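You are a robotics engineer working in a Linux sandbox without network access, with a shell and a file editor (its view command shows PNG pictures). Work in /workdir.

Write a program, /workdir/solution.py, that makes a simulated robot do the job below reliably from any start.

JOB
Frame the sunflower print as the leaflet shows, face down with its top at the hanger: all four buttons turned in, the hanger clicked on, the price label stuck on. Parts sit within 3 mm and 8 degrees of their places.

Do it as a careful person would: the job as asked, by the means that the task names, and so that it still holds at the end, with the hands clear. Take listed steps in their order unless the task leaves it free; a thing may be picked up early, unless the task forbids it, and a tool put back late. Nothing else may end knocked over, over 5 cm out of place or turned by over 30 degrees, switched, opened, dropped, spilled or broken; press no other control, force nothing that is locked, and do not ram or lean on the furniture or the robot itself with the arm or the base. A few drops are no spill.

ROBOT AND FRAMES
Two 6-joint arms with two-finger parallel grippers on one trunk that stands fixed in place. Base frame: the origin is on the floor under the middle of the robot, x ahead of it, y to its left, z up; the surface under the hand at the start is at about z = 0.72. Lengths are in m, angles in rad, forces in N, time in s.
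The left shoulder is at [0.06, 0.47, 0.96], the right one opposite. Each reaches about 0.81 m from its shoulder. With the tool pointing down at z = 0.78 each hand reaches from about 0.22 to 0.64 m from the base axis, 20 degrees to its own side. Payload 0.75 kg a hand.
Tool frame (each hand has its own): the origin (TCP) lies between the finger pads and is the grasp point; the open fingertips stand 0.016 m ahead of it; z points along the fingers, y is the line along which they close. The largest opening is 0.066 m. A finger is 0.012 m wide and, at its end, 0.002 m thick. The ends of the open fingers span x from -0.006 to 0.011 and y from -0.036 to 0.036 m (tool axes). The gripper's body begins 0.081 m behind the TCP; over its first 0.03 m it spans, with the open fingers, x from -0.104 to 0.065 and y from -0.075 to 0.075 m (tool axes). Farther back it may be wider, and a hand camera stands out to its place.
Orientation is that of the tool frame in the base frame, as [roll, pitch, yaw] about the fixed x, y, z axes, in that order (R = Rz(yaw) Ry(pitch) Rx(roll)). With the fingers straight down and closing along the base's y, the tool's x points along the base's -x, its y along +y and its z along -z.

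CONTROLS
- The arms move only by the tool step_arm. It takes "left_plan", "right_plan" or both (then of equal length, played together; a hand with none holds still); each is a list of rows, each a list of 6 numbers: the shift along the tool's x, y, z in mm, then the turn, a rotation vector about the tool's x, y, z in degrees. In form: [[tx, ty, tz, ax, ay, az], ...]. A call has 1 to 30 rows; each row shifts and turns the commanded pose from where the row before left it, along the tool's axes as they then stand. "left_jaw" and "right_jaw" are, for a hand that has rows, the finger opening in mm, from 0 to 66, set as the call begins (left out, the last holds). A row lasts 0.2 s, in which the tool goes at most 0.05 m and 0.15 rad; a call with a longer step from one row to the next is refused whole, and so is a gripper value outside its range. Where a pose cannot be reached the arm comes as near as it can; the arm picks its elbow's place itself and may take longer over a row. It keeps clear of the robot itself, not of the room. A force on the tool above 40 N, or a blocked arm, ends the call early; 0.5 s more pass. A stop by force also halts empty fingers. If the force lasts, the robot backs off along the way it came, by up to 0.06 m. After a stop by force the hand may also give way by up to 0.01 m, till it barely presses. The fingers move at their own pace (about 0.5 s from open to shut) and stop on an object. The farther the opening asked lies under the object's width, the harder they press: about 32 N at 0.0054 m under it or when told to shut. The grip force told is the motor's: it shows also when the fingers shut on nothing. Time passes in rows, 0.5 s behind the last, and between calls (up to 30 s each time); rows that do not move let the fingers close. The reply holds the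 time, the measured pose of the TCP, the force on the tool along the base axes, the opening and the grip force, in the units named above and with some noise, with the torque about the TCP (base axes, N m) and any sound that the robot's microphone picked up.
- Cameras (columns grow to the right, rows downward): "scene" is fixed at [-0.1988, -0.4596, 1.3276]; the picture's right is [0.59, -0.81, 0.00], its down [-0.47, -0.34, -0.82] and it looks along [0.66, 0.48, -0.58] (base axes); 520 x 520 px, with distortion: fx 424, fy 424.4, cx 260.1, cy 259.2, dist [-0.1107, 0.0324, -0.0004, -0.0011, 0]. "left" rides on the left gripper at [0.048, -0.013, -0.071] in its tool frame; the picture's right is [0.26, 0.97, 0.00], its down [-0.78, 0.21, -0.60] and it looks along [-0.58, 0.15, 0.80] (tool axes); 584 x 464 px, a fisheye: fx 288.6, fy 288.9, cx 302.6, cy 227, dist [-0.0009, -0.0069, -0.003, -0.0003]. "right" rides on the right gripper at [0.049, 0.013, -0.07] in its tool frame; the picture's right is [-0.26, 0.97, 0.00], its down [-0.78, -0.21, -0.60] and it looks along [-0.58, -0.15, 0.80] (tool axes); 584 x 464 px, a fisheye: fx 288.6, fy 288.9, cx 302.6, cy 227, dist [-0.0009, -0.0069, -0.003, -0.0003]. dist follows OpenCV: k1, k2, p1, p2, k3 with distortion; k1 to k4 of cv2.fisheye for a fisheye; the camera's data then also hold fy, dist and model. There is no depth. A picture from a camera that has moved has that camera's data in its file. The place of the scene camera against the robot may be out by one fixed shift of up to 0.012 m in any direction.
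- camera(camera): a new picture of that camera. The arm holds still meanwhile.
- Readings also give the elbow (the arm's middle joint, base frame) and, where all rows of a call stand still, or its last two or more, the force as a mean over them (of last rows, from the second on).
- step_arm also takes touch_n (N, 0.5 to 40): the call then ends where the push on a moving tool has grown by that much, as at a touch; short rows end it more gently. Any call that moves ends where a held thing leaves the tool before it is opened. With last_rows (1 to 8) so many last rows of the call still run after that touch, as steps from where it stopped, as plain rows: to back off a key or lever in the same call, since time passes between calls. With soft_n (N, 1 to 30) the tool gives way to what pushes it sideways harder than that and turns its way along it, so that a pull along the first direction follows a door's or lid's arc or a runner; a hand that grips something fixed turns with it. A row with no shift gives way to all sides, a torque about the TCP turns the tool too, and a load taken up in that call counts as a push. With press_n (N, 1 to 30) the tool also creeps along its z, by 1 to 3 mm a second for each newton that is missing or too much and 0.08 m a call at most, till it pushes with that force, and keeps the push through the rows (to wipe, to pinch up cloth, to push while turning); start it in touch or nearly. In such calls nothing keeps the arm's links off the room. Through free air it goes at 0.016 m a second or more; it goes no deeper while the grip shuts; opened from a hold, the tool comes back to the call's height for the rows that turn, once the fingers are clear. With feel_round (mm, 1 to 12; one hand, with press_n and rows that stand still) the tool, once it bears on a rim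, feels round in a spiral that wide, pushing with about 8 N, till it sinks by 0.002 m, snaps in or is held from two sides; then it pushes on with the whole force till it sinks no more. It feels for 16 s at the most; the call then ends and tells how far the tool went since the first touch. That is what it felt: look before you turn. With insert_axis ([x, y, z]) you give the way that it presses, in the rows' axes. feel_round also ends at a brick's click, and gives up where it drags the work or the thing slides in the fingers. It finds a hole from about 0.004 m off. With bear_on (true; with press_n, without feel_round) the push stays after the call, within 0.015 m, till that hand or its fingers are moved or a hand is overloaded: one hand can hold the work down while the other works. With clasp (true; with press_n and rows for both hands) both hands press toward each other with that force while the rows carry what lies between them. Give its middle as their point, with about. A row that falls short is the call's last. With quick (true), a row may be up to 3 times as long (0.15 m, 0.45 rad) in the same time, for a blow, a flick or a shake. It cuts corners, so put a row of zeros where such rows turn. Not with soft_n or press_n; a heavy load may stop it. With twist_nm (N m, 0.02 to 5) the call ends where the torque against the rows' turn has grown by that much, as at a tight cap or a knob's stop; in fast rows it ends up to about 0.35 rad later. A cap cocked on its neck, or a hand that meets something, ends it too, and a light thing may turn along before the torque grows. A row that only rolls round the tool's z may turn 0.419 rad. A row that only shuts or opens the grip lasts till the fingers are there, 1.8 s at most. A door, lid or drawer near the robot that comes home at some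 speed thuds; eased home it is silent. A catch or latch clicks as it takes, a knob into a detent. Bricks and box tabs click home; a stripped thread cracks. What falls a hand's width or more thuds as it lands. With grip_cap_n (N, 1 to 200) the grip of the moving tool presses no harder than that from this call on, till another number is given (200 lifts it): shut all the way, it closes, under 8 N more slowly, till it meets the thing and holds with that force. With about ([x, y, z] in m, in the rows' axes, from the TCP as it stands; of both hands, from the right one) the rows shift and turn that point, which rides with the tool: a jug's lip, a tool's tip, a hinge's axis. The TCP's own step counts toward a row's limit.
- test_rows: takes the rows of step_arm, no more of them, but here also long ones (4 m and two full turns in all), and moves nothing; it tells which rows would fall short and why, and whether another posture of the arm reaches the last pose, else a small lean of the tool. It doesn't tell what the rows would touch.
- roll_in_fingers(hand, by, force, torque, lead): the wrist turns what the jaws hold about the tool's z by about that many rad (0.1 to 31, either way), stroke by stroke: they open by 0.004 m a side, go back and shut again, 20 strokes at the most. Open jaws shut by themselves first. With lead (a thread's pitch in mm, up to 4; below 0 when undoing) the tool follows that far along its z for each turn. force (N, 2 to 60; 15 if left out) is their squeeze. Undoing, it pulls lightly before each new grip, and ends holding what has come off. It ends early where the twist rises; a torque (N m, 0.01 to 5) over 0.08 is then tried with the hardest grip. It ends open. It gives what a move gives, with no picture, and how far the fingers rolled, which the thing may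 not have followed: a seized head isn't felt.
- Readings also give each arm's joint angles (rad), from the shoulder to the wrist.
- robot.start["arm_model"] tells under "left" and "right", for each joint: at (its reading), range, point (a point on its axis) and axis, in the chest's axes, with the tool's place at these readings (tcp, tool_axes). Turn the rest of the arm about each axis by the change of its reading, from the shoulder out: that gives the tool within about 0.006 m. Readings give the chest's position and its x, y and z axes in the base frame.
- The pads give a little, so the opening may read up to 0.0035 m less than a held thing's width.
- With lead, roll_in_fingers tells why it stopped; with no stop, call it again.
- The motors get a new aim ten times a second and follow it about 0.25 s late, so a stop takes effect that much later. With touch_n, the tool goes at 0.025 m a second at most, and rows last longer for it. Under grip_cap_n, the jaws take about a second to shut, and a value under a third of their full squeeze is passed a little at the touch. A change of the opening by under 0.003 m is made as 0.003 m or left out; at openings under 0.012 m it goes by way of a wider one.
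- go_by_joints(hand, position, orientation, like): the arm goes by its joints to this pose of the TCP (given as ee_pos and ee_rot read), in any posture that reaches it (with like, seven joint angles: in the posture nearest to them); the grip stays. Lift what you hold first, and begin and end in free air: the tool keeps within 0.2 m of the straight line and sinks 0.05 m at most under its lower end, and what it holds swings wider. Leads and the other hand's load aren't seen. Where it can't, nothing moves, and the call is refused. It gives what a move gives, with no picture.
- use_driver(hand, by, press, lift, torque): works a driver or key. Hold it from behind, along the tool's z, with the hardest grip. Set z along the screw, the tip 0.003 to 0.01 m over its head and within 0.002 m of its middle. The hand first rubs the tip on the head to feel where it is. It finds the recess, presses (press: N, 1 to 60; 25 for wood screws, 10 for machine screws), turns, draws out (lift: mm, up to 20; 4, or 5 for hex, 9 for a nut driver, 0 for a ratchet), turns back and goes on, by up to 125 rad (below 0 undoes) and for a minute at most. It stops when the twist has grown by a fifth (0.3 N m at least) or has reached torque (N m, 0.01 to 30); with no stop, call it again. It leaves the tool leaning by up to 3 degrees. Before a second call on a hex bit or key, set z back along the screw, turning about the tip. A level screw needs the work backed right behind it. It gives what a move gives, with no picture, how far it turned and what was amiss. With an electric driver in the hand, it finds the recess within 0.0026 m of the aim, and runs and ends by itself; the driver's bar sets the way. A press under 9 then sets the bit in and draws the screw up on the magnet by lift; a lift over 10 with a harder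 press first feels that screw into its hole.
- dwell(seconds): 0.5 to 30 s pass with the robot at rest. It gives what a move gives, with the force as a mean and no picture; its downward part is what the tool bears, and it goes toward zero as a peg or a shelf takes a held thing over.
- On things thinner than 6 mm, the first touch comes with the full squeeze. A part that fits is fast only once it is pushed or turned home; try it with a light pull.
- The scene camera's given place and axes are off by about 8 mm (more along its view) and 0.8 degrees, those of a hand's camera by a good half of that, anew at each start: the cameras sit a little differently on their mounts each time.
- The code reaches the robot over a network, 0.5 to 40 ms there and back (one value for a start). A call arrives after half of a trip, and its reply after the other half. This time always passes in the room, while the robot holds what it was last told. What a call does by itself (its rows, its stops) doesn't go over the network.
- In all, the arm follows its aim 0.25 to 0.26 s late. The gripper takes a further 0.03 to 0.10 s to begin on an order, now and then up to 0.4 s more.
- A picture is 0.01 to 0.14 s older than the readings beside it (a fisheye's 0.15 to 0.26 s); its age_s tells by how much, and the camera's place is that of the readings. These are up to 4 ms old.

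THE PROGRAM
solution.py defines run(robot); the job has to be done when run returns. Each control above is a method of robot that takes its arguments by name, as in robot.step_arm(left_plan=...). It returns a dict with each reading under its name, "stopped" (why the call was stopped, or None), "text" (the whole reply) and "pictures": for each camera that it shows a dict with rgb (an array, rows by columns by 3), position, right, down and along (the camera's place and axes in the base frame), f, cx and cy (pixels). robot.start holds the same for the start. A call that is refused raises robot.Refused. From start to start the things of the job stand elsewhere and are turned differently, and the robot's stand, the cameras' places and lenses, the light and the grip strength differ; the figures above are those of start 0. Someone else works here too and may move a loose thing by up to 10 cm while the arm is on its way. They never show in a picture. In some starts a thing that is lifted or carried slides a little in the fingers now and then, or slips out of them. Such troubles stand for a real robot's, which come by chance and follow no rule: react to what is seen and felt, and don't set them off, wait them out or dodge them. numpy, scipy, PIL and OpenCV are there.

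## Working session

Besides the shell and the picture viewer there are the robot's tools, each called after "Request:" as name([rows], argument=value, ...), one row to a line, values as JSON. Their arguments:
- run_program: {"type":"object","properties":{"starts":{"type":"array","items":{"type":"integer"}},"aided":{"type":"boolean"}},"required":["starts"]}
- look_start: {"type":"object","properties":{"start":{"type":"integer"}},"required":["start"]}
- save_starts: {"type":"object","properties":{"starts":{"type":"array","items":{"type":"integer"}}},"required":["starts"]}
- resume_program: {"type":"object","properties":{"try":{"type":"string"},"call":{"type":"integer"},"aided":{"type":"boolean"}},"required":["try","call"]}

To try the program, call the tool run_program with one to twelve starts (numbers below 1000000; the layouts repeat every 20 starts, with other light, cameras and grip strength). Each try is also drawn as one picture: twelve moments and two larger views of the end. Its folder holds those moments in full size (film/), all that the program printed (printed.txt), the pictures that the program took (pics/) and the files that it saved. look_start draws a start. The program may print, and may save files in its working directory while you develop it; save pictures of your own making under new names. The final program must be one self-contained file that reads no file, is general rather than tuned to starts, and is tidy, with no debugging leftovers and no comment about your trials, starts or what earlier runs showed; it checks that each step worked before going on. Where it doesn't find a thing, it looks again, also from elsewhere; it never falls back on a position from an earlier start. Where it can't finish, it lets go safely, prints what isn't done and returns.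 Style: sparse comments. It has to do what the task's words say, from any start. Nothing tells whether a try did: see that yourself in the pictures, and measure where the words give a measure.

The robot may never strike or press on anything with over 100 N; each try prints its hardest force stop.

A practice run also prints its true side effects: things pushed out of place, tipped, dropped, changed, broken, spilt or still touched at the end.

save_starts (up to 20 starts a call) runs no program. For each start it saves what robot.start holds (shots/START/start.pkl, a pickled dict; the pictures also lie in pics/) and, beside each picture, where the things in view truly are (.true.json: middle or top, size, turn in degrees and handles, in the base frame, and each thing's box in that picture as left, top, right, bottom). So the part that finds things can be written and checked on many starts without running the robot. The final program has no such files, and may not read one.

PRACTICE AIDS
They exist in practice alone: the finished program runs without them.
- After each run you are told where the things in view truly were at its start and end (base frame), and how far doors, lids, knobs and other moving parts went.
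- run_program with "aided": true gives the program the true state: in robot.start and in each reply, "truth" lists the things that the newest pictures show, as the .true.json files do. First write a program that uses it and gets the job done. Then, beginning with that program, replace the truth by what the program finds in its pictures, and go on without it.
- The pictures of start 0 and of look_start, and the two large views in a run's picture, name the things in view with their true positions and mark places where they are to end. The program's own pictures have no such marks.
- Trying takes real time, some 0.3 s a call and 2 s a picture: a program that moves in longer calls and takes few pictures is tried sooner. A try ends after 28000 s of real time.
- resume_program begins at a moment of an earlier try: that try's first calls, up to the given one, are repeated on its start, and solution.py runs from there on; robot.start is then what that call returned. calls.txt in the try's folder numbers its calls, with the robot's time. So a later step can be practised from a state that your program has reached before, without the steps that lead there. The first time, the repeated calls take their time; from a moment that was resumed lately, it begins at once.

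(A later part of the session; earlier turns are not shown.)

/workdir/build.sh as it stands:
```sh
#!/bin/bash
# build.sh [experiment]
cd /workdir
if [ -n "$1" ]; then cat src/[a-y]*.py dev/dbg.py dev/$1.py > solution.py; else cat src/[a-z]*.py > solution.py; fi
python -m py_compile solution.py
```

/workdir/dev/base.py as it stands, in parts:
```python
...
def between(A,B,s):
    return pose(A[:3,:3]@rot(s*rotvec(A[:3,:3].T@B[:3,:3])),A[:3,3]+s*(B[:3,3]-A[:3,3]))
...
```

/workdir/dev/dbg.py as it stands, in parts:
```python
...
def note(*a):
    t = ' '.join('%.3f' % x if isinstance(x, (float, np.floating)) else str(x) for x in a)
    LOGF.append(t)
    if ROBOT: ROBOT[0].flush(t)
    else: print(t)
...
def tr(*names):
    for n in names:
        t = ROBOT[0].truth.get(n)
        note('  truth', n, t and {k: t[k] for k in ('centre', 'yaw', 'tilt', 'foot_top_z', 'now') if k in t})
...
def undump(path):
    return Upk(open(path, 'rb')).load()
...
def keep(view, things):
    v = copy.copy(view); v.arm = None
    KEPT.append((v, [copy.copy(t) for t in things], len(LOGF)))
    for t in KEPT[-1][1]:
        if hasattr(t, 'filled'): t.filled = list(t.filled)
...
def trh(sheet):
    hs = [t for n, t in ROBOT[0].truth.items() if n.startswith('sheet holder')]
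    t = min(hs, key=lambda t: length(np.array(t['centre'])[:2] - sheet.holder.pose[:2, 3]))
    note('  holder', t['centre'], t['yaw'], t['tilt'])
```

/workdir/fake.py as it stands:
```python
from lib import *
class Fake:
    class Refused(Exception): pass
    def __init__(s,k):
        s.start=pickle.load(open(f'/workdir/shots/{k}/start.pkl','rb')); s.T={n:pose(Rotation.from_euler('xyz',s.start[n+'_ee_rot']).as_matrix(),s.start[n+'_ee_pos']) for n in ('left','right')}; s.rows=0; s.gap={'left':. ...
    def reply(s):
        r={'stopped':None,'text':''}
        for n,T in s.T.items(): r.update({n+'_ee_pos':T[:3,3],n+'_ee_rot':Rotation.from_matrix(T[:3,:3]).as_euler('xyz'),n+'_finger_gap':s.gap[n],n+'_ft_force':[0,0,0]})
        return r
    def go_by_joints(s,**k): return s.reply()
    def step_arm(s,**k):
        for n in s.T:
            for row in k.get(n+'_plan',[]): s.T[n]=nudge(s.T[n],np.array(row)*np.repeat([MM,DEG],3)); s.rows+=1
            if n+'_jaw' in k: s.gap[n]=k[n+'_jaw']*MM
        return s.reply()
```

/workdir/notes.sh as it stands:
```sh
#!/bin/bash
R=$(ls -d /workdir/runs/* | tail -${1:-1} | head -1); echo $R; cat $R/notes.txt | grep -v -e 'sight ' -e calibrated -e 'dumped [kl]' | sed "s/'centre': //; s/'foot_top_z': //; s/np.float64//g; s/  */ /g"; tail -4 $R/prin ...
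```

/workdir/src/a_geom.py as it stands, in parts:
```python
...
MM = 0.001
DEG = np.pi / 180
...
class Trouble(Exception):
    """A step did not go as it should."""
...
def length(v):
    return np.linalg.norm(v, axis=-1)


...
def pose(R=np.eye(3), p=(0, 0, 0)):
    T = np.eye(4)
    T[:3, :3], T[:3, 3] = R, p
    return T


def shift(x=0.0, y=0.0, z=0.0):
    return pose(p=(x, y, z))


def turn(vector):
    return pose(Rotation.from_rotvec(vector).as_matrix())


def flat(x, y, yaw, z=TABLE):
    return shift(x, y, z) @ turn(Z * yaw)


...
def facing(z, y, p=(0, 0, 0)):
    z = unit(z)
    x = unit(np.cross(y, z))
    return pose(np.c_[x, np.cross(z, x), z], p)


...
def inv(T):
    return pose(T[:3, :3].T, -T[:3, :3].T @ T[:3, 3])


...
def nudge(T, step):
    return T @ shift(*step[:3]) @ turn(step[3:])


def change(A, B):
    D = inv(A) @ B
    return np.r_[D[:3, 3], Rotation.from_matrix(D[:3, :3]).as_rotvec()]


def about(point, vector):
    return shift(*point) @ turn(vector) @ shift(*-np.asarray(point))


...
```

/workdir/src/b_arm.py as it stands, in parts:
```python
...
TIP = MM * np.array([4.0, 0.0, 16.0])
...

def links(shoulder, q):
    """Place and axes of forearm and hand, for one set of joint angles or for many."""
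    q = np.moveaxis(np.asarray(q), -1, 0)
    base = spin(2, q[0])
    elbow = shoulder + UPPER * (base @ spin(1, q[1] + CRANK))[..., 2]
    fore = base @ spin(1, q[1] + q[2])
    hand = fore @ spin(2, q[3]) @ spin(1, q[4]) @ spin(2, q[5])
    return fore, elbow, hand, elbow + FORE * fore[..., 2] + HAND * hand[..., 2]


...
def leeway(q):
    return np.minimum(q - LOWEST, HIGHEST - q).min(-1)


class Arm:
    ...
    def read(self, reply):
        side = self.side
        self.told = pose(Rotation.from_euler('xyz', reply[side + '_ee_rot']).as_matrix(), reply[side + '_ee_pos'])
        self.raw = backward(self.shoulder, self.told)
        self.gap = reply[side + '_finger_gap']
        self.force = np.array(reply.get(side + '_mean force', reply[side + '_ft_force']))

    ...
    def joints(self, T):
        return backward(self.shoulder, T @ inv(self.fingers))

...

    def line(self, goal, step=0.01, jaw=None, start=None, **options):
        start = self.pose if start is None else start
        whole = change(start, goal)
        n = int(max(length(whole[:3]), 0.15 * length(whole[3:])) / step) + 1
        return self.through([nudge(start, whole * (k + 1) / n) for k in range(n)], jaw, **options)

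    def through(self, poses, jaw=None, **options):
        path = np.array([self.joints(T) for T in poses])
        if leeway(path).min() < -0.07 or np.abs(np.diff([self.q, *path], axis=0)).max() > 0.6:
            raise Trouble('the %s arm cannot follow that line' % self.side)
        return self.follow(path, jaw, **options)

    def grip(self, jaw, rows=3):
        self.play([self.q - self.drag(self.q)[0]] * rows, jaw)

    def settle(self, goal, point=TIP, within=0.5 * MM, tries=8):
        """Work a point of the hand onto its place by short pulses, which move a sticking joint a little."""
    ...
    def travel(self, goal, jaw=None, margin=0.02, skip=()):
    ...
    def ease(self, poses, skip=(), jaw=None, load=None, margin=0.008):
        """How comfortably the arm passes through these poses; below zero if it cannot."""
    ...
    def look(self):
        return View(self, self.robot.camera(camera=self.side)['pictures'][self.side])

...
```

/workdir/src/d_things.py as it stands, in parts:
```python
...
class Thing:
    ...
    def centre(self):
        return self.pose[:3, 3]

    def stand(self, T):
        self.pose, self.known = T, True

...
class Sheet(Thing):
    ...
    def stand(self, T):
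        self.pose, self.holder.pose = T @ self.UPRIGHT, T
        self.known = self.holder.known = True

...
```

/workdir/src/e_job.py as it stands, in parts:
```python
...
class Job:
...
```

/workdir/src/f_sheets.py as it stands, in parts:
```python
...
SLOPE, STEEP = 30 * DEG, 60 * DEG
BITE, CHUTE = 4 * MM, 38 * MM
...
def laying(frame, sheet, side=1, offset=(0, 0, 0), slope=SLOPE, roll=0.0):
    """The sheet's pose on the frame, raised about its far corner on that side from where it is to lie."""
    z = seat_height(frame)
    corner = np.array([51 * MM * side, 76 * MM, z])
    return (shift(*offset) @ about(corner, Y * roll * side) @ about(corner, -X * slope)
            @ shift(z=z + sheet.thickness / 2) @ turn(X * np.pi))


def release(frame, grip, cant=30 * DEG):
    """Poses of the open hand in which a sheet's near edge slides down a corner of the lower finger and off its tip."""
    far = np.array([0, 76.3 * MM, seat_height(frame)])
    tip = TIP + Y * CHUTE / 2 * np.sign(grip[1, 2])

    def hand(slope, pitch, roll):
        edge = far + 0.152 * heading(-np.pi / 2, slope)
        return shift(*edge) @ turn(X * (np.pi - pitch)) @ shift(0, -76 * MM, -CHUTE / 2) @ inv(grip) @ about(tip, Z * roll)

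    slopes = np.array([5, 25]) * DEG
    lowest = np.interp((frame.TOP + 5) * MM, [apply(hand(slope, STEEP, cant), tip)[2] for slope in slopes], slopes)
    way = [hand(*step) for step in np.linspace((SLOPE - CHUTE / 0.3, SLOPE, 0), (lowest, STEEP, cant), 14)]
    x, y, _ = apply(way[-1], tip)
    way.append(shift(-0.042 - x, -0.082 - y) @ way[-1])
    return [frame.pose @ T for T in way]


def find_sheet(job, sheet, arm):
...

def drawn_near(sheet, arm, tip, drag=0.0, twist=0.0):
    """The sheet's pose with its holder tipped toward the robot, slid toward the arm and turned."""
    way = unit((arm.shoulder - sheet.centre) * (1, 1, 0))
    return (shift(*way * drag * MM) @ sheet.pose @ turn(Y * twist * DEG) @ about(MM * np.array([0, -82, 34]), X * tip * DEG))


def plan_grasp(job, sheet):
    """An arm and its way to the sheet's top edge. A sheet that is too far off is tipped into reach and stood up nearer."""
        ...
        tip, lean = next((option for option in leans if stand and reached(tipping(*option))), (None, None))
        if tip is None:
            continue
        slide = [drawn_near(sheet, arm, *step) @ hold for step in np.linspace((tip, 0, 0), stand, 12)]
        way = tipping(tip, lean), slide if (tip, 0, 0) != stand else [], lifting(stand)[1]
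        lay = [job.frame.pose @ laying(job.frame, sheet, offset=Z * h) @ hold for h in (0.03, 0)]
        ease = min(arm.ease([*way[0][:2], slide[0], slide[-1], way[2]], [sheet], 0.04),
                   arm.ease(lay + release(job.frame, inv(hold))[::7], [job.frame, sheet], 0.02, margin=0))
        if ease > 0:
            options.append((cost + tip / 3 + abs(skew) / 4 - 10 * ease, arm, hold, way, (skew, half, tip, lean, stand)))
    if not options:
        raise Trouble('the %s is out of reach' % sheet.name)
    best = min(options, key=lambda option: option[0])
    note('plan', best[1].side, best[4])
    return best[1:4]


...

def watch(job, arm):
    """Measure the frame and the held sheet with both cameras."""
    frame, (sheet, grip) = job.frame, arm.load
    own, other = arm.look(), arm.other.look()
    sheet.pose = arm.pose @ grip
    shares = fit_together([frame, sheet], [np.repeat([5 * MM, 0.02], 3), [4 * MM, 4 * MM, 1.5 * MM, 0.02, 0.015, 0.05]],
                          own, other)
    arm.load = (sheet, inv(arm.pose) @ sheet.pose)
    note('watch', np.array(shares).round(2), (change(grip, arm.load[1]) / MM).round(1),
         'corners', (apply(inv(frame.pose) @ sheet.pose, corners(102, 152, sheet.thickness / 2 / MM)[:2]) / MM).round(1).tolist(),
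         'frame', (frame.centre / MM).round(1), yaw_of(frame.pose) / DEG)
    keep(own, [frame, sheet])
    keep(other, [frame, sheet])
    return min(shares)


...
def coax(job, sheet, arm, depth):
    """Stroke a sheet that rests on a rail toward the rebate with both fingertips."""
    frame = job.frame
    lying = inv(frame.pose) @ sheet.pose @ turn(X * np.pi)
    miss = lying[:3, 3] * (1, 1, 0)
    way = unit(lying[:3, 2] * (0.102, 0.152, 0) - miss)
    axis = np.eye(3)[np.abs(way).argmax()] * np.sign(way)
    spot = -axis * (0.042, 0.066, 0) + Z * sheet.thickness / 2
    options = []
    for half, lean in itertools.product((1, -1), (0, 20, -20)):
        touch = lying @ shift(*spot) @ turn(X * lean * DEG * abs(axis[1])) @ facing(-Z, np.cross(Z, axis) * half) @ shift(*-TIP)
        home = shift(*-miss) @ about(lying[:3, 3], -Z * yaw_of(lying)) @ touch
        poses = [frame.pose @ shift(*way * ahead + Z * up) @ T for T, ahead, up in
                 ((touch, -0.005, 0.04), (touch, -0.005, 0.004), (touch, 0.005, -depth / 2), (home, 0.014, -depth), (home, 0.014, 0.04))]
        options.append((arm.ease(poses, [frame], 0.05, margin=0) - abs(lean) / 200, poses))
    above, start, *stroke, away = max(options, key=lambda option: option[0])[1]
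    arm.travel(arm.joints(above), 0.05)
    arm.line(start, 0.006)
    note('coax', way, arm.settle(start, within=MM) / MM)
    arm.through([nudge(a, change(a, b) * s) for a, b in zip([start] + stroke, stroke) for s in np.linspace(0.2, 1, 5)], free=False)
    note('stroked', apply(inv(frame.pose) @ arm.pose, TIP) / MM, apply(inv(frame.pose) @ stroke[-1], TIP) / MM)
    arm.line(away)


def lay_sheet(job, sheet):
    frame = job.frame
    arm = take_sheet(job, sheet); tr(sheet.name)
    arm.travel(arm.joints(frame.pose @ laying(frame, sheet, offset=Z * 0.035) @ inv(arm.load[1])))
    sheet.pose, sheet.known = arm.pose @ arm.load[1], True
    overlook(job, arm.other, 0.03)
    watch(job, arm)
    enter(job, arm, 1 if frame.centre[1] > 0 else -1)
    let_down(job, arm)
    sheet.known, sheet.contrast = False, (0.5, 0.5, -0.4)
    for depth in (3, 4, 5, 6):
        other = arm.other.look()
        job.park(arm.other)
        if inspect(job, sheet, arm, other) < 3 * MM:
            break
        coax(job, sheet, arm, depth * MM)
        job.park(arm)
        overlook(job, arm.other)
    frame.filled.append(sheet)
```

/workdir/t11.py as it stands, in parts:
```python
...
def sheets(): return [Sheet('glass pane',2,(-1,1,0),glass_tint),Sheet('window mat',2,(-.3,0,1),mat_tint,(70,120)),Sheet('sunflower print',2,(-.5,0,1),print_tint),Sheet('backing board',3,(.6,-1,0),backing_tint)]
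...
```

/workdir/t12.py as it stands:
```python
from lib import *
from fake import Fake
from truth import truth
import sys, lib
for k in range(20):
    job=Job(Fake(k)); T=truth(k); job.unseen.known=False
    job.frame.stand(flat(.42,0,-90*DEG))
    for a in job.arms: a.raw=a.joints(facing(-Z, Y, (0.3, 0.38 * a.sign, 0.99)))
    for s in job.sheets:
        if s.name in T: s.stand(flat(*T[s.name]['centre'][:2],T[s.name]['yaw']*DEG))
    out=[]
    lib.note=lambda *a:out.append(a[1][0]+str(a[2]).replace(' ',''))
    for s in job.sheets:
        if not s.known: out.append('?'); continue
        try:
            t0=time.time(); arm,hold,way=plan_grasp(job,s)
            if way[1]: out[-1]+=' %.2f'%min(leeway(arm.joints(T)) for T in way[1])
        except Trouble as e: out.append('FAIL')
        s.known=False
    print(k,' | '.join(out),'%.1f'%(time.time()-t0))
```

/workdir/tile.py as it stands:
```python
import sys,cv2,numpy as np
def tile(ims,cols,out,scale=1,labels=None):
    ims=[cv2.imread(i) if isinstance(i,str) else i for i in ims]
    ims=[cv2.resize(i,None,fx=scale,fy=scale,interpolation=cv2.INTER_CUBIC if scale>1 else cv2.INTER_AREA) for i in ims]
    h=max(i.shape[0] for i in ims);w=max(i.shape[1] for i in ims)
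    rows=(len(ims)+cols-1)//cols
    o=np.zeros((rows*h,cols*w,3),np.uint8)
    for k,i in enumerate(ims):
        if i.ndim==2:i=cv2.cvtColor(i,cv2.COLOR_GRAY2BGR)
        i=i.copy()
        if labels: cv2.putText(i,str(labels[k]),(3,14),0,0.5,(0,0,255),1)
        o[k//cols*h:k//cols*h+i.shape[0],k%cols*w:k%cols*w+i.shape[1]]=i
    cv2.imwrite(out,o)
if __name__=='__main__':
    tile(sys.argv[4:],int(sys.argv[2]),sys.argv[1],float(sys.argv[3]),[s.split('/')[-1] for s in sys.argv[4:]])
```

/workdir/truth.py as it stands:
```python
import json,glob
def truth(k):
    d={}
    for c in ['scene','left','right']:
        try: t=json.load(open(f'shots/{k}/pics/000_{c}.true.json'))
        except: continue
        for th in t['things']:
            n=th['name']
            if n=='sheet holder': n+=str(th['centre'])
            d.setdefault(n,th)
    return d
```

```bash
cd /workdir && cat > t15.py <<'EOF'
from lib import *
from fake import Fake
from truth import truth
import sys, lib, inspect as I
src=open('src/f_sheets.py').read()
src=src.replace("        if ease > 0:\n            options.append((cost + tip","        print('  ',arm.side,skew,half,tip,lean,stand,'ease %.2f %.2f'%(arm.ease([*way[0][:2], slide[0], slide[-1], way[2]], [sheet], 0.04),arm.ease(lay + release(job.frame, inv(hold))[::7], [job.frame, sheet], 0.02, margin=0)), np.round([leeway(arm.joints(T)) for T in lay + release(job.frame, inv(hold))[::7]],2))\n        if ease > 0:\n            options.append((cost + tip")
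exec(src)
for k in (7,12,14,15):
    job=Job(Fake(k)); T=truth(k); job.unseen.known=False
    job.frame.stand(flat(.42,0,-90*DEG))
    for a in job.arms: a.raw=a.joints(facing(-Z, Y, (0.3, 0.38 * a.sign, 0.99)))
    s=job.sheets[3]; s.stand(flat(*T[s.name]['centre'][:2],T[s.name]['yaw']*DEG))
    print(k); plan_grasp(job,s)
EOF
python t15.py
```

```text
7
   right 0 1 21 36 (15, 24, 0) ease 0.42 0.50 [0.33 0.26 0.26 0.3  0.2 ]
   right 0 -1 18 33 (15, 24, 0) ease 0.38 0.53 [0.35 0.28 0.28 0.32 0.23]
   right 15 1 24 48 (15, 34, 10) ease 0.35 -1.00 [ 0.16  0.1   0.09  0.13 -0.07]
   right 15 -1 24 45 (15, 34, 10) ease 0.36 -1.00 [ 0.19  0.13  0.12  0.16 -0.02]
   right -15 1 15 27 (10, 34, 0) ease 0.35 0.58 [0.44 0.37 0.36 0.31 0.28]
   right -15 -1 15 27 (10, 34, 0) ease 0.39 0.56 [0.45 0.38 0.37 0.3  0.26]
   right -30 1 12 24 (3, 34, -20) ease 0.33 -1.00 [ 0.41  0.42  0.41  0.14 -0.09]
   right -30 -1 12 24 (3, 24, -20) ease 0.33 -1.00 [ 0.41  0.42  0.41  0.15 -0.09]
   right -40 1 12 24 (3, 12, -20) ease 0.35 -1.00 [ 0.35  0.31  0.31  0.13 -0.12]
   right -40 -1 12 24 (3, 24, -10) ease 0.34 -1.00 [ 0.32  0.28  0.28  0.1  -0.13]
plan right (-15, -1, 15, 27, (10, 34, 0))
12
   right 0 1 15 24 (10, 24, 0) ease 0.40 0.50 [0.33 0.26 0.26 0.3  0.2 ]
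   right 0 -1 15 24 (10, 24, 0) ease 0.39 0.53 [0.35 0.28 0.28 0.32 0.23]
   right 15 1 15 24 (6, 34, 20) ease 0.33 -1.00 [ 0.16  0.1   0.09  0.13 -0.07]
   right 15 -1 15 24 (6, 34, 20) ease 0.35 -1.00 [ 0.19  0.13  0.12  0.16 -0.02]
   right -15 1 15 27 (10, 24, 0) ease 0.36 0.58 [0.44 0.37 0.36 0.31 0.28]
   right -15 -1 15 27 (6, 34, -20) ease 0.36 0.56 [0.45 0.38 0.37 0.3  0.26]
   right 30 1 15 30 (3, 34, 20) ease 0.34 -1.00 [-0.13 -0.21 -0.21 -0.19 -0.29]
   right 30 -1 15 27 (6, 34, 10) ease 0.32 -1.00 [-0.06 -0.13 -0.14 -0.11 -0.29]
   right -30 1 15 30 (6, 24, -20) ease 0.34 -1.00 [ 0.41  0.42  0.41  0.14 -0.09]
   right -30 -1 18 33 (6, 24, -20) ease 0.38 -1.00 [ 0.41  0.42  0.41  0.15 -0.09]
   right 40 1 18 36 (3, 34, 20) ease 0.33 -1.00 [-0.31 -0.36 -0.36 -0.33 -0.32]
   right 40 -1 18 36 (3, 34, 20) ease 0.37 -1.00 [-0.31 -0.35 -0.36 -0.33 -0.31]
   right -40 1 21 39 (3, 34, -20) ease 0.35 -1.00 [ 0.35  0.31  0.31  0.13 -0.12]
   right -40 -1 21 42 (3, 34, -20) ease 0.35 -1.00 [ 0.32  0.28  0.28  0.1  -0.13]
plan right (-15, -1, 15, 27, (6, 34, -20))
14
   right 0 1 21 36 (15, 24, 0) ease 0.34 0.50 [0.33 0.26 0.26 0.3  0.2 ]
   right 0 -1 21 36 (15, 24, 0) ease 0.40 0.53 [0.35 0.28 0.28 0.32 0.23]
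   right 15 1 33 63 (15, 24, 20) ease 0.32 -1.00 [ 0.16  0.1   0.09  0.13 -0.07]
   right 15 -1 27 54 (15, 34, 10) ease 0.32 -1.00 [ 0.19  0.13  0.12  0.16 -0.02]
   right -15 1 15 27 (10, 24, 0) ease 0.33 0.58 [0.44 0.37 0.36 0.31 0.28]
   right -15 -1 15 27 (10, 24, 0) ease 0.41 0.56 [0.45 0.38 0.37 0.3  0.26]
   right -30 1 12 21 (3, 34, -10) ease 0.41 -1.00 [ 0.41  0.42  0.41  0.14 -0.09]
   right -30 -1 12 18 (3, 24, -10) ease 0.35 -1.00 [ 0.41  0.42  0.41  0.15 -0.09]
   right -40 1 9 15 (3, 12, -10) ease 0.32 -1.00 [ 0.35  0.31  0.31  0.13 -0.12]
   right -40 -1 9 15 (3, 24, 0) ease 0.33 -1.00 [ 0.32  0.28  0.28  0.1  -0.13]
plan right (-15, -1, 15, 27, (10, 24, 0))
15
   right 0 1 18 30 (15, 12, 0) ease 0.39 0.50 [0.33 0.26 0.26 0.3  0.2 ]
   right 0 -1 18 30 (15, 12, 0) ease 0.38 0.53 [0.35 0.28 0.28 0.32 0.23]
   right 15 1 18 30 (10, 34, 10) ease 0.38 -1.00 [ 0.16  0.1   0.09  0.13 -0.07]
   right 15 -1 18 30 (10, 34, 10) ease 0.39 -1.00 [ 0.19  0.13  0.12  0.16 -0.02]
   right -15 1 18 33 (10, 34, -20) ease 0.37 0.58 [0.44 0.37 0.36 0.31 0.28]
   right -15 -1 18 33 (10, 34, -20) ease 0.33 0.56 [0.45 0.38 0.37 0.3  0.26]
   right 30 1 18 33 (6, 34, 20) ease 0.33 -1.00 [-0.13 -0.21 -0.21 -0.19 -0.29]
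   right 30 -1 18 33 (6, 34, 20) ease 0.36 -1.00 [-0.06 -0.13 -0.14 -0.11 -0.29]
   right -30 1 21 42 (10, 24, -20) ease 0.35 -1.00 [ 0.41  0.42  0.41  0.14 -0.09]
   right -30 -1 24 45 (10, 24, -20) ease 0.35 -1.00 [ 0.41  0.42  0.41  0.15 -0.09]
   right 40 1 21 42 (6, 24, 20) ease 0.34 -1.00 [-0.31 -0.36 -0.36 -0.33 -0.32]
   right 40 -1 21 39 (6, 24, 20) ease 0.33 -1.00 [-0.31 -0.35 -0.36 -0.33 -0.31]
plan right (-15, 1, 18, 33, (10, 34, -20))
```

```bash
cd /workdir && python - <<'EOF'
s=open('src/f_sheets.py').read()
a=s.index('def drawn_near'); b=s.index('def watch')
s=s[:a]+'''def drawn_near(sheet, tip, drag=0.0):
    """The sheet's pose with its holder tipped and slid toward the robot."""
    return sheet.pose @ shift(z=drag * MM) @ about(MM * np.array([0, -82, 34]), X * tip * DEG)


def plan_grasp(job, sheet):
    """An arm and its way to the sheet's top edge. A sheet too far off is tipped into reach and stood up nearer,
    since it would jam in a tilted holder."""
    leans = [(tip, lean) for tip in range(0, 37, 3) for lean in range(0, 2 * tip + 1, 3)]
    options = []
    for arm, skew, half in itertools.product(job.arms, (0, 15, -15), (1, -1)):
        hold = shift(y=76 * MM - BITE) @ turn(Z * skew * DEG) @ facing(-Y, Z * half) @ shift(-TIP[0])

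        def reached(poses):
            return all(leeway(arm.joints(T)) > 0.02 for T in poses)

        def tipping(tip, lean):
            arc = [drawn_near(sheet, tip * s) @ about(76 * MM * Y, X * lean * DEG * (1 - s)) @ hold
                   for s in np.linspace(0, 1, tip // 2 + 1)]
            return [arc[0] @ shift(z=-0.05)] + arc

        def lifting(tip, drag):
            return [drawn_near(sheet, min(tip, 3), drag) @ shift(y=h) @ hold for h in (0, 0.035)]

        tip, lean = next((option for option in leans if reached(tipping(*option))), (None, None))
        drag = next((drag for drag in range(0, 150, 6) if tip is not None and reached(lifting(tip, drag))), None)
        if drag is None:
            continue
        slide = [drawn_near(sheet, *step) @ hold for step in np.linspace((tip, 0), (min(tip, 3), drag), 1 + drag // 5)]
        way = tipping(tip, lean), slide[1:], lifting(tip, drag)[1]
        lay = [job.frame.pose @ laying(job.frame, sheet, offset=Z * h) @ hold for h in (0.03, 0)]
        ease = min(arm.ease([*way[0][:2], slide[0], slide[-1], way[2]], [sheet], 0.04),
                   arm.ease(lay + release(job.frame, inv(hold))[::7], [job.frame, sheet], 0.02, margin=0))
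        if ease > 0:
            options.append((tip + drag / 4 + abs(skew) / 2 - 10 * ease, arm, hold, way, drag, (skew, half, tip, lean, drag)))
    if not options:
        raise Trouble('the %s is out of reach' % sheet.name)
    best = min(options, key=lambda option: option[0])
    note('plan', best[1].side, best[5])
    return best[1:5]


def take_sheet(job, sheet):
    find_sheet(job, sheet, job.left if sheet.centre[1] > 0 else job.right)
    arm, hold, ((above, *arc), slide, lifted), drag = plan_grasp(job, sheet)
    arm.travel(arm.joints(above), 0.04, 0.012)
    note('above', arm.settle(above, within=1.5 * MM) / MM)
    arm.line(arc[0])
    if len(arc) > 1:
        arm.through(arc[:1] * 2 + arc, 0.016)
    note('at', arm.settle(arc[-1], within=1.5 * MM, tries=4) / MM)
    arm.grip(0)
    note('gap', arm.gap / MM, change(arc[-1], arm.pose) / MM)
    if slide:
        arm.through(slide, free=False)
        keep(arm.look(), [sheet]); trh(sheet); tr(sheet.name)
    sheet.holder.pose, sheet.drawn = sheet.holder.pose @ shift(y=-drag * MM), drag * MM
    arm.line(lifted, 0.005, free=False)
    arm.load = (sheet, inv(hold))
    sheet.known = False
    keep(arm.look(), [sheet]); trh(sheet)
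    return arm


def put_back(job, sheet, arm):
    """Slide the empty holder back to where it stood, with both fingertips on its top."""
    holder, options = sheet.holder, []
    for half, lean in itertools.product((1, -1), (20, 30, 40, 50)):
        touch = shift(y=-0.012, z=0.022) @ turn(X * lean * DEG) @ facing(-Z, X * half)
        touch = touch @ shift(*-lowest(touch))
        poses = [holder.pose @ shift(y=y, z=z) @ touch for y, z in
                 ((0, 0.04), (0, 0.006), (0.004, -0.004), (sheet.drawn, -0.004), (sheet.drawn - 0.01, 0.04))]
        options.append((arm.ease(poses, [holder], 0.05) - lean / 400, poses))
    above, start, down, there, away = max(options, key=lambda option: option[0])[1]
    arm.travel(arm.joints(above), 0.05)
    arm.line(start)
    arm.settle(start, within=1.5 * MM, tries=4)
    arm.through(between([start, down, there], 0.005), free=False)
    arm.line(away)
    holder.pose, sheet.drawn = holder.pose @ shift(y=sheet.drawn), 0.0
    keep(arm.look(), []); trh(sheet)


'''+s[b:]
s=s.replace('''        touch = lying @ shift(*spot) @ turn(X * lean * DEG * abs(axis[1])) @ facing(-Z, np.cross(Z, axis) * half) @ shift(*-TIP)
''','''        touch = lying @ shift(*spot) @ turn(np.cross(axis, Z) * lean * DEG) @ facing(-Z, np.cross(Z, axis) * half)
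        touch = touch @ shift(*-lowest(touch))
''')
s=s.replace("arm.through([nudge(a, change(a, b) * s) for a, b in zip([start] + stroke, stroke) for s in np.linspace(0.2, 1, 5)], free=False)","arm.through(between([start] + stroke, 0.0025), free=False)")
s=s.replace('''    frame.filled.append(sheet)
''','''    frame.filled.append(sheet)
    if sheet.drawn > 0.02:
        put_back(job, sheet, arm)
''')
s=s.replace("lowest = np.interp","least = np.interp").replace("(lowest, STEEP, cant)","(least, STEEP, cant)")
open('src/f_sheets.py','w').write(s)
s=open('src/a_geom.py').read()
s=s.replace('''def about(point''','''def between(poses, step):
    """Poses at even steps along straight lines through the given ones."""
    way = []
    for a, b in zip(poses, poses[1:]):
        whole = change(a, b)
        n = int(max(length(whole[:3]), 0.15 * length(whole[3:])) / step) + 1
        way += [nudge(a, whole * (k + 1) / n) for k in range(n)]
    return way


def about(point''')
open('src/a_geom.py','w').write(s)
s=open('src/b_arm.py').read()
a=s.index('    def line('); b=s.index('    def through')
s=s[:a]+'''    def line(self, goal, step=0.01, jaw=None, **options):
        return self.through(between([self.pose, goal], step), jaw, **options)

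'''+s[b:]
s=s.replace('''def links(''','''def lowest(T):
    """Midway between the fingertips' corners that lie lowest in this pose."""
    return TIP - X * 5.5 * MM * np.clip(20 * T[2, 0], -1, 1)


def links(''')
open('src/b_arm.py','w').write(s)
EOF
python t12.py; ./build.sh s6
```

```text
Traceback (most recent call last):
  File "/workdir/t12.py", line 16, in <module>
    t0=time.time(); arm,hold,way=plan_grasp(job,s)
                    ^^^^^^^^^^^^
ValueError: too many values to unpack (expected 3)
```

```bash
cd /workdir && sed -i 's/arm,hold,way=plan/arm,hold,way,_=plan/' t12.py && python t12.py | cut -c38-
```

```text
,-1,3,6,0) | r(0,-1,0,0,0) 0.6
,-1,0,0,0) | r(0,-1,0,0,0) 0.5
,-1,0,0,0) | r(0,-1,0,0,0) 0.6
,-1,0,0,0) | r(0,-1,0,0,0) 0.6
,-1,0,0,0) | r(0,-1,6,9,12) 0.16 0.6
,-1,0,0,0) | r(0,-1,0,0,0) 0.6
,-1,0,0,0) | r(0,-1,0,0,0) 0.6
,-1,3,6,0) | r(-15,-1,15,27,78) 0.14 0.7
,-1,9,12,30) 0.20 | r(0,-1,0,0,0) 0.6
,-1,0,0,0) | r(-15,-1,9,15,42) 0.15 0.8
0,-1,3,3,0) | r(0,1,0,0,0) 0.8
0,-1,0,0,0) | r(0,1,6,12,24) 0.16 0.6
0,-1,0,0,0) | r(0,1,15,24,72) 0.21 0.8
0,-1,0,0,0) | r(0,-1,12,21,54) 0.19 0.7
0,-1,9,15,42) 0.13 | r(-15,-1,15,27,72) 0.17 0.7
0,-1,0,0,0) | r(0,1,18,30,90) 0.19 0.7
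0,-1,0,0,0) | r(0,1,3,3,0) 0.6
0,-1,0,0,0) | r(-15,-1,3,6,6) 0.16 0.8
0,-1,0,0,0) | r(0,-1,0,0,0) 0.6
0,-1,0,0,0) | r(-15,-1,0,0,6) 0.18 0.7
```

Request:
run_program(starts=[15,12], aided=true)

```text
start 15: the program ran to its end; ended at 610 s after 262 calls; force stops 0; side effects: none; picture: runs/024_start15/film.png
truly, at the start (base frame, m): picture frame middle [0.494, 0.07, 0.728], turned -51.0 degrees; glass pane middle [0.469, 0.365, 0.802], turned -91.0 degrees; window mat middle [0.546, -0.289, 0.802], turned -70.0 degrees; sunflower print middle [0.574, 0.339, 0.802], turned -86.0 degrees; backing board middle [0.68, -0.171, 0.802], turned -59.0 degrees; price label middle [0.326, -0.27, 0.795], turned -111.0 degrees; picture hanger middle [0.322, 0.352, 0.725], turned 114.0 degrees; label feeder middle [0.368, -0.286, 0.757], turned -111.0 degrees; top turn button middle [0.46, -0.024, 0.741], turned to 0.0 degrees (shut 0.0, open 90.0); left turn button middle [0.458, 0.119, 0.741], turned to 0.0 degrees (shut 0.0, open 90.0); hanger block middle [0.39, 0.34, 0.729], turned -90.0 degrees; sheet holder middle [0.544, -0.29, 0.731], turned -70.0 degrees; bottom turn button middle [0.549, 0.14, 0.741], turned to 0.0 degrees (shut 0.0, open 90.0); right turn button middle [0.531, 0.022, 0.741], turned to 0.0 degrees (shut 0.0, open 90.0); sheet holder middle [0.47, 0.365, 0.731], turned -91.0 degrees; sheet holder middle [0.576, 0.339, 0.731], turned -86.0 degrees
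truly, at the end (base frame, m): picture frame middle [0.434, -0.002, 0.728], turned -92.0 degrees; sunflower print middle [0.434, -0.002, 0.731], turned -93.0 degrees; backing board middle [0.435, -0.002, 0.733], turned -93.0 degrees; price label middle [0.326, -0.27, 0.795], turned -111.0 degrees; picture hanger middle [0.322, 0.352, 0.725], turned 114.0 degrees; label feeder middle [0.368, -0.286, 0.757], turned -111.0 degrees; hanger block middle [0.39, 0.34, 0.729], turned -90.0 degrees; sheet holder middle [0.468, 0.365, 0.731], turned -89.0 degrees; sheet holder middle [0.544, -0.29, 0.731], turned -70.0 degrees; sheet holder middle [0.576, 0.339, 0.731], turned -86.0 degrees; top turn button middle [0.346, -0.05, 0.741], turned to 0.0 degrees (shut 0.0, open 90.0); right turn button middle [0.429, -0.063, 0.741], turned to 0.0 degrees (shut 0.0, open 90.0); left turn button middle [0.439, 0.058, 0.741], turned to 0.0 degrees (shut 0.0, open 90.0)
truly, parts that move: top turn button turns from 0 (shut) to 90 (open) degrees: 0 at the start, 0 to 0 on the way, 0 at the end; left turn button turns from 0 (shut) to 90 (open) degrees: 0 at the start, 0 to 0 on the way, 0 at the end; bottom turn button turns from 0 (shut) to 90 (open) degrees: 0 at the start, 0 to 0 on the way, 0 at the end; right turn button turns from 0 (shut) to 90 (open) degrees: 0 at the start, 0 to 0 on the way, 0 at the end

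start 12: the program ran to its end; ended at 613 s after 274 calls; force stops 0; side effects: none; picture: runs/024_start12/film.png
truly, at the start (base frame, m): picture frame middle [0.444, 0.016, 0.728], turned -47.0 degrees; glass pane middle [0.43, 0.39, 0.802], turned -81.0 degrees; window mat middle [0.538, -0.258, 0.802], turned -101.0 degrees; sunflower print middle [0.586, 0.358, 0.802], turned -74.0 degrees; backing board middle [0.673, -0.203, 0.802], turned -65.0 degrees; price label middle [0.324, -0.27, 0.795], turned -100.0 degrees; picture hanger middle [0.344, 0.17, 0.725], turned -170.0 degrees; label feeder middle [0.368, -0.278, 0.757], turned -100.0 degrees; top turn button middle [0.416, -0.08, 0.741], turned to 0.0 degrees (shut 0.0, open 90.0); right turn button middle [0.483, -0.03, 0.741], turned to 0.0 degrees (shut 0.0, open 90.0); sheet holder middle [0.536, -0.258, 0.731], turned -101.0 degrees; left turn button middle [0.404, 0.062, 0.741], turned to 0.0 degrees (shut 0.0, open 90.0); bottom turn button middle [0.493, 0.089, 0.741], turned to 0.0 degrees (shut 0.0, open 90.0); sheet holder middle [0.673, -0.203, 0.731], turned -65.0 degrees; hanger block middle [0.34, 0.34, 0.729], turned -90.0 degrees
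truly, at the end (base frame, m): picture frame middle [0.439, 0.005, 0.728], turned -90.0 degrees; sunflower print middle [0.439, 0.004, 0.731], turned -90.0 degrees; backing board middle [0.438, 0.005, 0.733], turned -90.0 degrees; price label middle [0.324, -0.27, 0.795], turned -100.0 degrees; picture hanger middle [0.344, 0.17, 0.725], turned -170.0 degrees; label feeder middle [0.368, -0.278, 0.757], turned -100.0 degrees; hanger block middle [0.34, 0.34, 0.729], turned -90.0 degrees; sheet holder middle [0.432, 0.391, 0.731], turned -80.0 degrees; sheet holder middle [0.53, -0.261, 0.731], turned -99.0 degrees; sheet holder middle [0.587, 0.358, 0.731], turned -74.0 degrees; top turn button middle [0.353, -0.047, 0.741], turned to 0.0 degrees (shut 0.0, open 90.0); left turn button middle [0.441, 0.065, 0.741], turned to 0.0 degrees (shut 0.0, open 90.0); right turn button middle [0.436, -0.056, 0.741], turned to 0.0 degrees (shut 0.0, open 90.0)
truly, parts that move: top turn button turns from 0 (shut) to 90 (open) degrees: 0 at the start, 0 to 0 on the way, 0 at the end; right turn button turns from 0 (shut) to 90 (open) degrees: 0 at the start, 0 to 0 on the way, 0 at the end; left turn button turns from 0 (shut) to 90 (open) degrees: 0 at the start, 0 to 0 on the way, 0 at the end; bottom turn button turns from 0 (shut) to 90 (open) degrees: 0 at the start, 0 to 0 on the way, 0 at the end
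```

```bash
cd /workdir && for k in 1 2; do ./notes.sh $k | grep -v -e settle -e stock -e above -e 'find ' -e ' at ' | cut -c1-170 | awk '/sunflower print \{/{f=1} f||/inspect|runs/' ; done
```

```text
/workdir/runs/024_start15
[86 205s] inspect [1. 0.98] xy [ 0.5 -0.6] z [ 0.1 0.7 0.6 -0. ] frame [418. 7.1 720.3]
[132 296s] inspect [0.99 0.86] xy [ 0.3 -0.1] z [1.2 1.2 1.2 1.1] frame [423.1 4.9 719.1]
[134 300s] truth sunflower print {[0.574, 0.339, 0.802], 'yaw': -86.0, 'tilt': 89, [0.726, 0.878]}
[134 300s] plan left (0, -1, 0, 0, 0)
[142 315s] gap 0.800 [ 1.1395 -0.1242 1.1223 -2.2271 2.17 0.7837]
[144 318s] holder [0.576, 0.339, 0.731] -86.000 0
[144 318s] truth sunflower print {[0.573, 0.339, 0.837], 'yaw': -86.0, 'tilt': 89, [0.761, 0.914]}
[149 329s] watch [0.98 1. ] [ 0.2 1.6 0.7 1. -0.6 5.4] corners [[-50.0, 76.9, 42.6], [52.0, 76.5, 42.3]] frame [422.1 5. 719.9] -91.769
[155 334s] watch [0.97 1. ] [ 0.7 0.1 -0.2 -1.8 -1.2 -2.2] corners [[-54.1, 70.7, 28.6], [47.5, 71.3, 18.6]] frame [422. 4.8 719.9] -91.792
[161 339s] watch [0.97 1. ] [-0. -0.3 0.1 2. -3.8 0.1] corners [[-54.4, 70.2, 20.9], [47.0, 70.2, 10.1]] frame [421.9 4.9 719.8] -91.797
[164 342s] watch [0.96 1. ] [-0.2 -0.3 0. -2.3 -0.3 -2.1] corners [[-50.4, 75.1, 9.8], [51.6, 75.6, 9.7]] frame [427.1 0.7 719.9] -92.013
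[173 370s] inspect [0.9 1. ] xy [-0.1 -1. ] z [-0.1 0.4 7.4 6.9] frame [428.8 0.6 719.8]
[173 370s] truth sunflower print {[0.428, 0.0, 0.734], 'yaw': -93.0, 'tilt': 2, [0.73, 0.738]}
[173 370s] truth picture frame {[0.429, -0.001, 0.728], 'yaw': -92.0, 'tilt': 0, [0.72, 0.736]}
[178 385s] coax [-0.0486 0.9988 0. ] 0.479
[179 388s] stroked [ 0.6063 -46.3083 19.0913] [ -0.7084 -46.652 17.0335]
[187 417s] inspect [0.99 1. ] xy [ 0.2 -0.1] z [0.4 0.4 0.7 0.7] frame [427.6 1.1 720.3]
[187 417s] truth sunflower print {[0.429, -0.001, 0.731], 'yaw': -93.0, 'tilt': 0, [0.73, 0.732]}
[187 417s] truth picture frame {[0.429, -0.001, 0.728], 'yaw': -92.0, 'tilt': 0, [0.72, 0.736]}
[189 422s] truth backing board {[0.68, -0.171, 0.802], 'yaw': -59.0, 'tilt': 90, [0.726, 0.878]}
[189 422s] plan right (0, 1, 18, 33, 96)
[195 437s] gap 2.100 [-0.4873 -0.9807 -0.3086 5.8825 -0.2816 -2.4332]
[197 441s] holder [0.677, -0.173, 0.74] -58.000 16
[197 441s] truth backing board {[0.596, -0.223, 0.804], 'yaw': -57.0, 'tilt': 87, [0.728, 0.88]}
[199 444s] holder [0.597, -0.221, 0.731] -57.000 0
[199 444s] truth backing board {[0.595, -0.223, 0.84], 'yaw': -57.0, 'tilt': 87, [0.764, 0.916]}
[204 458s] watch [0.98 0.88] [-0.8 -1.3 0.5 -7. -5. 11.9] corners [[-49.5, 77.3, 43.3], [52.4, 75.3, 43.0]] frame [426.4 2.1 720. ] -91.894
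[209 462s] watch [0.98 0.75] [ 0.3 -0.3 0.7 -2.5 6.9 2. ] corners [[-53.6, 68.8, 25.2], [48.1, 69.7, 18.4]] frame [426.7 2.3 719.2] -91.957
[219 470s] watch [0.97 0.71] [ 0.3 -0.1 0. 1.2 1.7 -0.3] corners [[-53.8, 69.4, 20.0], [47.9, 69.6, 12.4]] frame [426.8 2.2 719.1] -91.869
[222 474s] watch [0.85 0.7 ] [-0.4 0.2 0.1 1.9 0.9 -1.8] corners [[-50.7, 75.2, 11.7], [51.3, 75.5, 11.9]] frame [430.7 0.4 719.2] -91.668
[230 498s] inspect [0.95 0.94] xy [-2.6 -1.6] z [ 2.7 -0.1 5.4 8.2] frame [432.4 -0.7 719.3]
[230 498s] truth backing board {[0.432, 0.0, 0.737], 'yaw': -95.0, 'tilt': 2, [0.732, 0.743]}
[230 498s] truth picture frame {[0.434, -0.002, 0.728], 'yaw': -92.0, 'tilt': 0, [0.72, 0.736]}
[233 511s] coax [0.6241 0.7814 0. ] 0.571
[234 514s] stroked [ 8.1064 -59.378 19.3239] [ 8.8474 -58.9322 18.2582]
[242 542s] inspect [0.88 1. ] xy [-0.2 -0.7] z [-1. -0.1 5.2 4.3] frame [433. -0.3 719.2]
[242 542s] truth backing board {[0.433, -0.002, 0.735], 'yaw': -93.0, 'tilt': 2, [0.732, 0.739]}
[242 542s] truth picture frame {[0.434, -0.002, 0.728], 'yaw': -92.0, 'tilt': 0, [0.72, 0.736]}
[245 556s] coax [-0.1134 0.9936 0. ] 0.551
[246 559s] stroked [ -1.3319 -48.2775 17.4893] [ -1.6353 -46.7677 16.7876]
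[254 588s] inspect [0.97 1. ] xy [-0.2 0.2] z [-1. 0.1 0.3 -0.8] frame [433.6 -0.1 719.8]
[254 588s] truth backing board {[0.435, -0.002, 0.733], 'yaw': -93.0, 'tilt': 0, [0.732, 0.735]}
[254 588s] truth picture frame {[0.434, -0.002, 0.728], 'yaw': -92.0, 'tilt': 0, [0.72, 0.736]}
[260 603s] holder [0.663, -0.181, 0.731] -88.000 0
[262 610s] dumped filled
/workdir/runs/024_start12
[85 199s] inspect [1. 1.] xy [ 0.7 -0.6] z [0.6 0.7 0.5 0.4] frame [418.2 4.6 719.9]
[123 281s] inspect [1. 0.85] xy [0.3 0.1] z [1. 1.4 1.2 0.8] frame [423.4 2.9 719.5]
[125 286s] truth sunflower print {[0.586, 0.358, 0.802], 'yaw': -74.0, 'tilt': 89, [0.726, 0.878]}
[125 286s] plan left (0, -1, 0, 0, 0)
[133 301s] gap 0.800 [ 0.5602 -1.052 2.6132 0.8327 -4.6501 1.0143]
[135 303s] holder [0.587, 0.358, 0.731] -74.000 0
[135 303s] truth sunflower print {[0.586, 0.358, 0.839], 'yaw': -74.0, 'tilt': 89, [0.763, 0.915]}
[140 314s] watch [0.98 1. ] [ 0. 2.1 0.7 -4.6 1.3 -1.1] corners [[-49.2, 75.1, 42.6], [52.8, 75.8, 42.9]] frame [422.4 3.2 720. ] -90.411
[143 316s] watch [0.92 1. ] [ 0.2 -0.2 0.4 0.4 -3.7 -0.9] corners [[-54.0, 69.1, 28.6], [47.5, 69.2, 18.2]] frame [422.9 3. 720.1] -90.428
[154 325s] watch [0.84 1. ] [-0.1 -0. 0.2 -0.5 0.2 -2.1] corners [[-53.8, 70.5, 21.9], [47.6, 70.5, 11.3]] frame [422.7 3.6 719.7] -90.325
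[157 329s] watch [0.62 1. ] [ 0. 2.1 0.6 -6.2 -2.3 1.2] corners [[-50.5, 75.0, 10.1], [51.5, 75.7, 9.6]] frame [426. -1.5 720.7] -90.797
[166 355s] inspect [0.9 0.91] xy [ 0.1 -1.9] z [0.1 0.9 7. 6.2] frame [428.6 -1.2 720.3]
[166 355s] truth sunflower print {[0.431, 0.0, 0.734], 'yaw': -91.0, 'tilt': 2, [0.73, 0.738]}
[166 355s] truth picture frame {[0.433, 0.0, 0.728], 'yaw': -90.0, 'tilt': 0, [0.72, 0.736]}
[171 371s] coax [-0.0961 0.9954 0. ] 0.869
[172 374s] stroked [ -0.5539 -45.5721 19.2425] [ -1.3835 -46.7319 16.5651]
[180 404s] inspect [0.96 1. ] xy [ 0.4 -0.1] z [0.5 0.5 0.7 0.7] frame [428.5 -0.7 720.3]
[180 404s] truth sunflower print {[0.432, -0.001, 0.731], 'yaw': -91.0, 'tilt': 0, [0.73, 0.732]}
[180 404s] truth picture frame {[0.433, 0.0, 0.728], 'yaw': -90.0, 'tilt': 0, [0.72, 0.736]}
[182 410s] truth backing board {[0.673, -0.203, 0.802], 'yaw': -65.0, 'tilt': 90, [0.726, 0.878]}
[182 410s] plan right (0, 1, 12, 24, 66)
[198 433s] gap 2.100 [ 0.7911 -9.4648 -11.9107 28.8953 -2.8473 1.1598]
[200 436s] holder [0.678, -0.201, 0.736] -65.000 9
[200 436s] truth backing board {[0.617, -0.228, 0.809], 'yaw': -65.0, 'tilt': 83, [0.733, 0.885]}
[202 438s] holder [0.621, -0.226, 0.731] -66.000 0
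[202 438s] truth backing board {[0.607, -0.233, 0.83], 'yaw': -65.0, 'tilt': 87, [0.754, 0.906]}
[207 451s] watch [0.98 0.89] [ 0.9 -6. 2.2 -9.7 1.9 7.6] corners [[-49.0, 84.0, 43.7], [53.0, 83.1, 44.2]] frame [426.8 -0.7 720.2] -90.724
[211 454s] watch [1. 0.86] [-1.1 -1.1 0.1 10.8 2.1 -0.6] corners [[-47.7, 71.5, 19.5], [54.0, 71.4, 27.9]] frame [427.1 -0.2 719.8] -90.757
[221 462s] watch [1. 0.84] [-0.7 -0.4 -0.8 8.3 3.4 -4.4] corners [[-45.9, 70.5, 11.8], [55.7, 71.2, 20.1]] frame [428. 2.2 721.5] -90.530
[224 466s] watch [0.94 0.81] [ 0.7 1.8 -0.9 27. -9.2 -9.1] corners [[-53.3, 75.5, 16.6], [48.7, 76.2, 15.9]] frame [432.3 4. 719.6] -90.552
[232 489s] inspect [0.93 1. ] xy [-0.1 -0.6] z [-1.3 -0.4 6.8 5.8] frame [436.1 3.5 719.9]
[232 489s] truth backing board {[0.436, 0.005, 0.735], 'yaw': -91.0, 'tilt': 2, [0.732, 0.739]}
[232 489s] truth picture frame {[0.439, 0.005, 0.728], 'yaw': -90.0, 'tilt': 0, [0.72, 0.736]}
[237 505s] coax [-0.0984 0.9952 0. ] 0.516
[238 507s] stroked [ -2.5845 -46.577 21.2536] [ -1.4323 -46.6741 19.1689]
[246 536s] inspect [0.9 0.99] xy [-0.1 -0.7] z [-1. -0.3 6. 5.3] frame [434.8 2.9 720. ]
[246 536s] truth backing board {[0.437, 0.005, 0.735], 'yaw': -91.0, 'tilt': 2, [0.732, 0.739]}
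[246 536s] truth picture frame {[0.439, 0.005, 0.728], 'yaw': -90.0, 'tilt': 0, [0.72, 0.736]}
[254 555s] coax [-0.0758 0.9971 0. ] 0.860
[255 558s] stroked [ -2.1982 -44.3268 17.4106] [ -1.1001 -46.6799 17.595 ]
[263 587s] inspect [0.94 1. ] xy [ 0.1 -0.3] z [-0.3 -0.3 0.1 0. ] frame [434.6 3.5 720.4]
[263 587s] truth backing board {[0.438, 0.005, 0.733], 'yaw': -90.0, 'tilt': 0, [0.732, 0.735]}
[263 587s] truth picture frame {[0.439, 0.005, 0.728], 'yaw': -90.0, 'tilt': 0, [0.72, 0.736]}
[272 606s] holder [0.659, -0.206, 0.731] -43.000 0
[274 613s] dumped filled
```

```bash
cd /workdir && sed -n '/^\[182 /,/^\[202 /p' runs/024_start12/notes.txt | cut -c1-200; cat > t16.py <<'EOF'
from lib import *
L=undump('runs/024_start12/lags.pkl')
for side,q0,aims,q1,f in L:
    if side=='right' and min(aims[-1][2],q1[2])<0.62: print(len(aims),'aim',aims[-1],'first',aims[0][:3],'got-aim',((q1-aims[-1])*1000).round(0),f)
EOF
python t16.py; python -c "
import pickle;s=pickle.load(open('/workdir/shots/12/start.pkl','rb'));print([j['range'] for j in s['arm_model']['right']['joints']])"
```

```text
[182 410s] find backing board [np.float64(0.96), np.float64(0.96)] [ 0.6678 -0.2039  0.8019] -65.972
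[182 410s]   truth backing board {'centre': [0.673, -0.203, 0.802], 'yaw': -65.0, 'tilt': 90, 'foot_top_z': [0.726, 0.878]}
[182 410s] plan right (0, 1, 12, 24, 66)
[191 424s] above 6.789
[197 432s] at 6.859
[198 433s] gap 2.100 [  0.7911  -9.4648 -11.9107  28.8953  -2.8473   1.1598]
[200 436s]   holder [0.678, -0.201, 0.736] -65.000 9
[200 436s]   truth backing board {'centre': [0.617, -0.228, 0.809], 'yaw': -65.0, 'tilt': 83, 'foot_top_z': [0.733, 0.885]}
[202 438s]   holder [0.621, -0.226, 0.731] -66.000 0
11 aim [ 0.4182  1.0022  0.4879  0.002   1.4066 -1.57  ] first [0.4194 0.9508 0.6327] got-aim [-0. 51.  2. -1. -3.  3.] [19.   8.9  0.5]
2 aim [ 0.4179  0.9954  0.4894  0.0031  1.4053 -1.5685] first [0.4179 0.9592 0.4894] got-aim [ 0. 37. 10. -1. -8.  1.] [14.6  7.4  1.2]
2 aim [ 0.4181  0.9974  0.4869  0.0035  1.4075 -1.5683] first [0.4181 1.0345 0.4669] got-aim [ -0.  39. -22.  -3.  14.   0.] [-0.8  0.2  0.4]
2 aim [ 0.4179  0.997   0.4837  0.0025  1.4075 -1.5691] first [0.4179 1.0344 0.5072] got-aim [ -0.  36. -23.  -1.   7.   1.] [-16.3  -7.9  -2. ]
2 aim [ 0.4175  0.9965  0.4802  0.0031  1.4074 -1.5694] first [0.4175 1.0385 0.5076] got-aim [ -1.  59. -42.   1.  17.   0.] [-10.4  -4.5  -1.9]
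3 aim [ 0.4167  1.0137  0.4378  0.0056  1.4261 -1.5702] first [0.4167 1.0137 0.4378] got-aim [ -1.  54. -49.  -2.  20.  -0.] [-1.92 -1.02  2.14]
7 aim [ 0.4179  0.8992  0.5576  0.0019  1.5947 -1.5708] first [0.4178 0.9028 0.6226] got-aim [ -0.  49. -21.  -2.  11.   2.] [-4.2 -0.2 -2.2]Traceback (most recent call last):
  File "<string>", line 2, in <module>
    import pickle;s=pickle.load(open('/workdir/shots/12/start.pkl','rb'));print([j['range'] for j in s['arm_model']['right']['joints']])
                                                                                                     ~~~~~~~~~~~~~~~~~~~~~~~^^^^^^^^^^
KeyError: 'joints'
```

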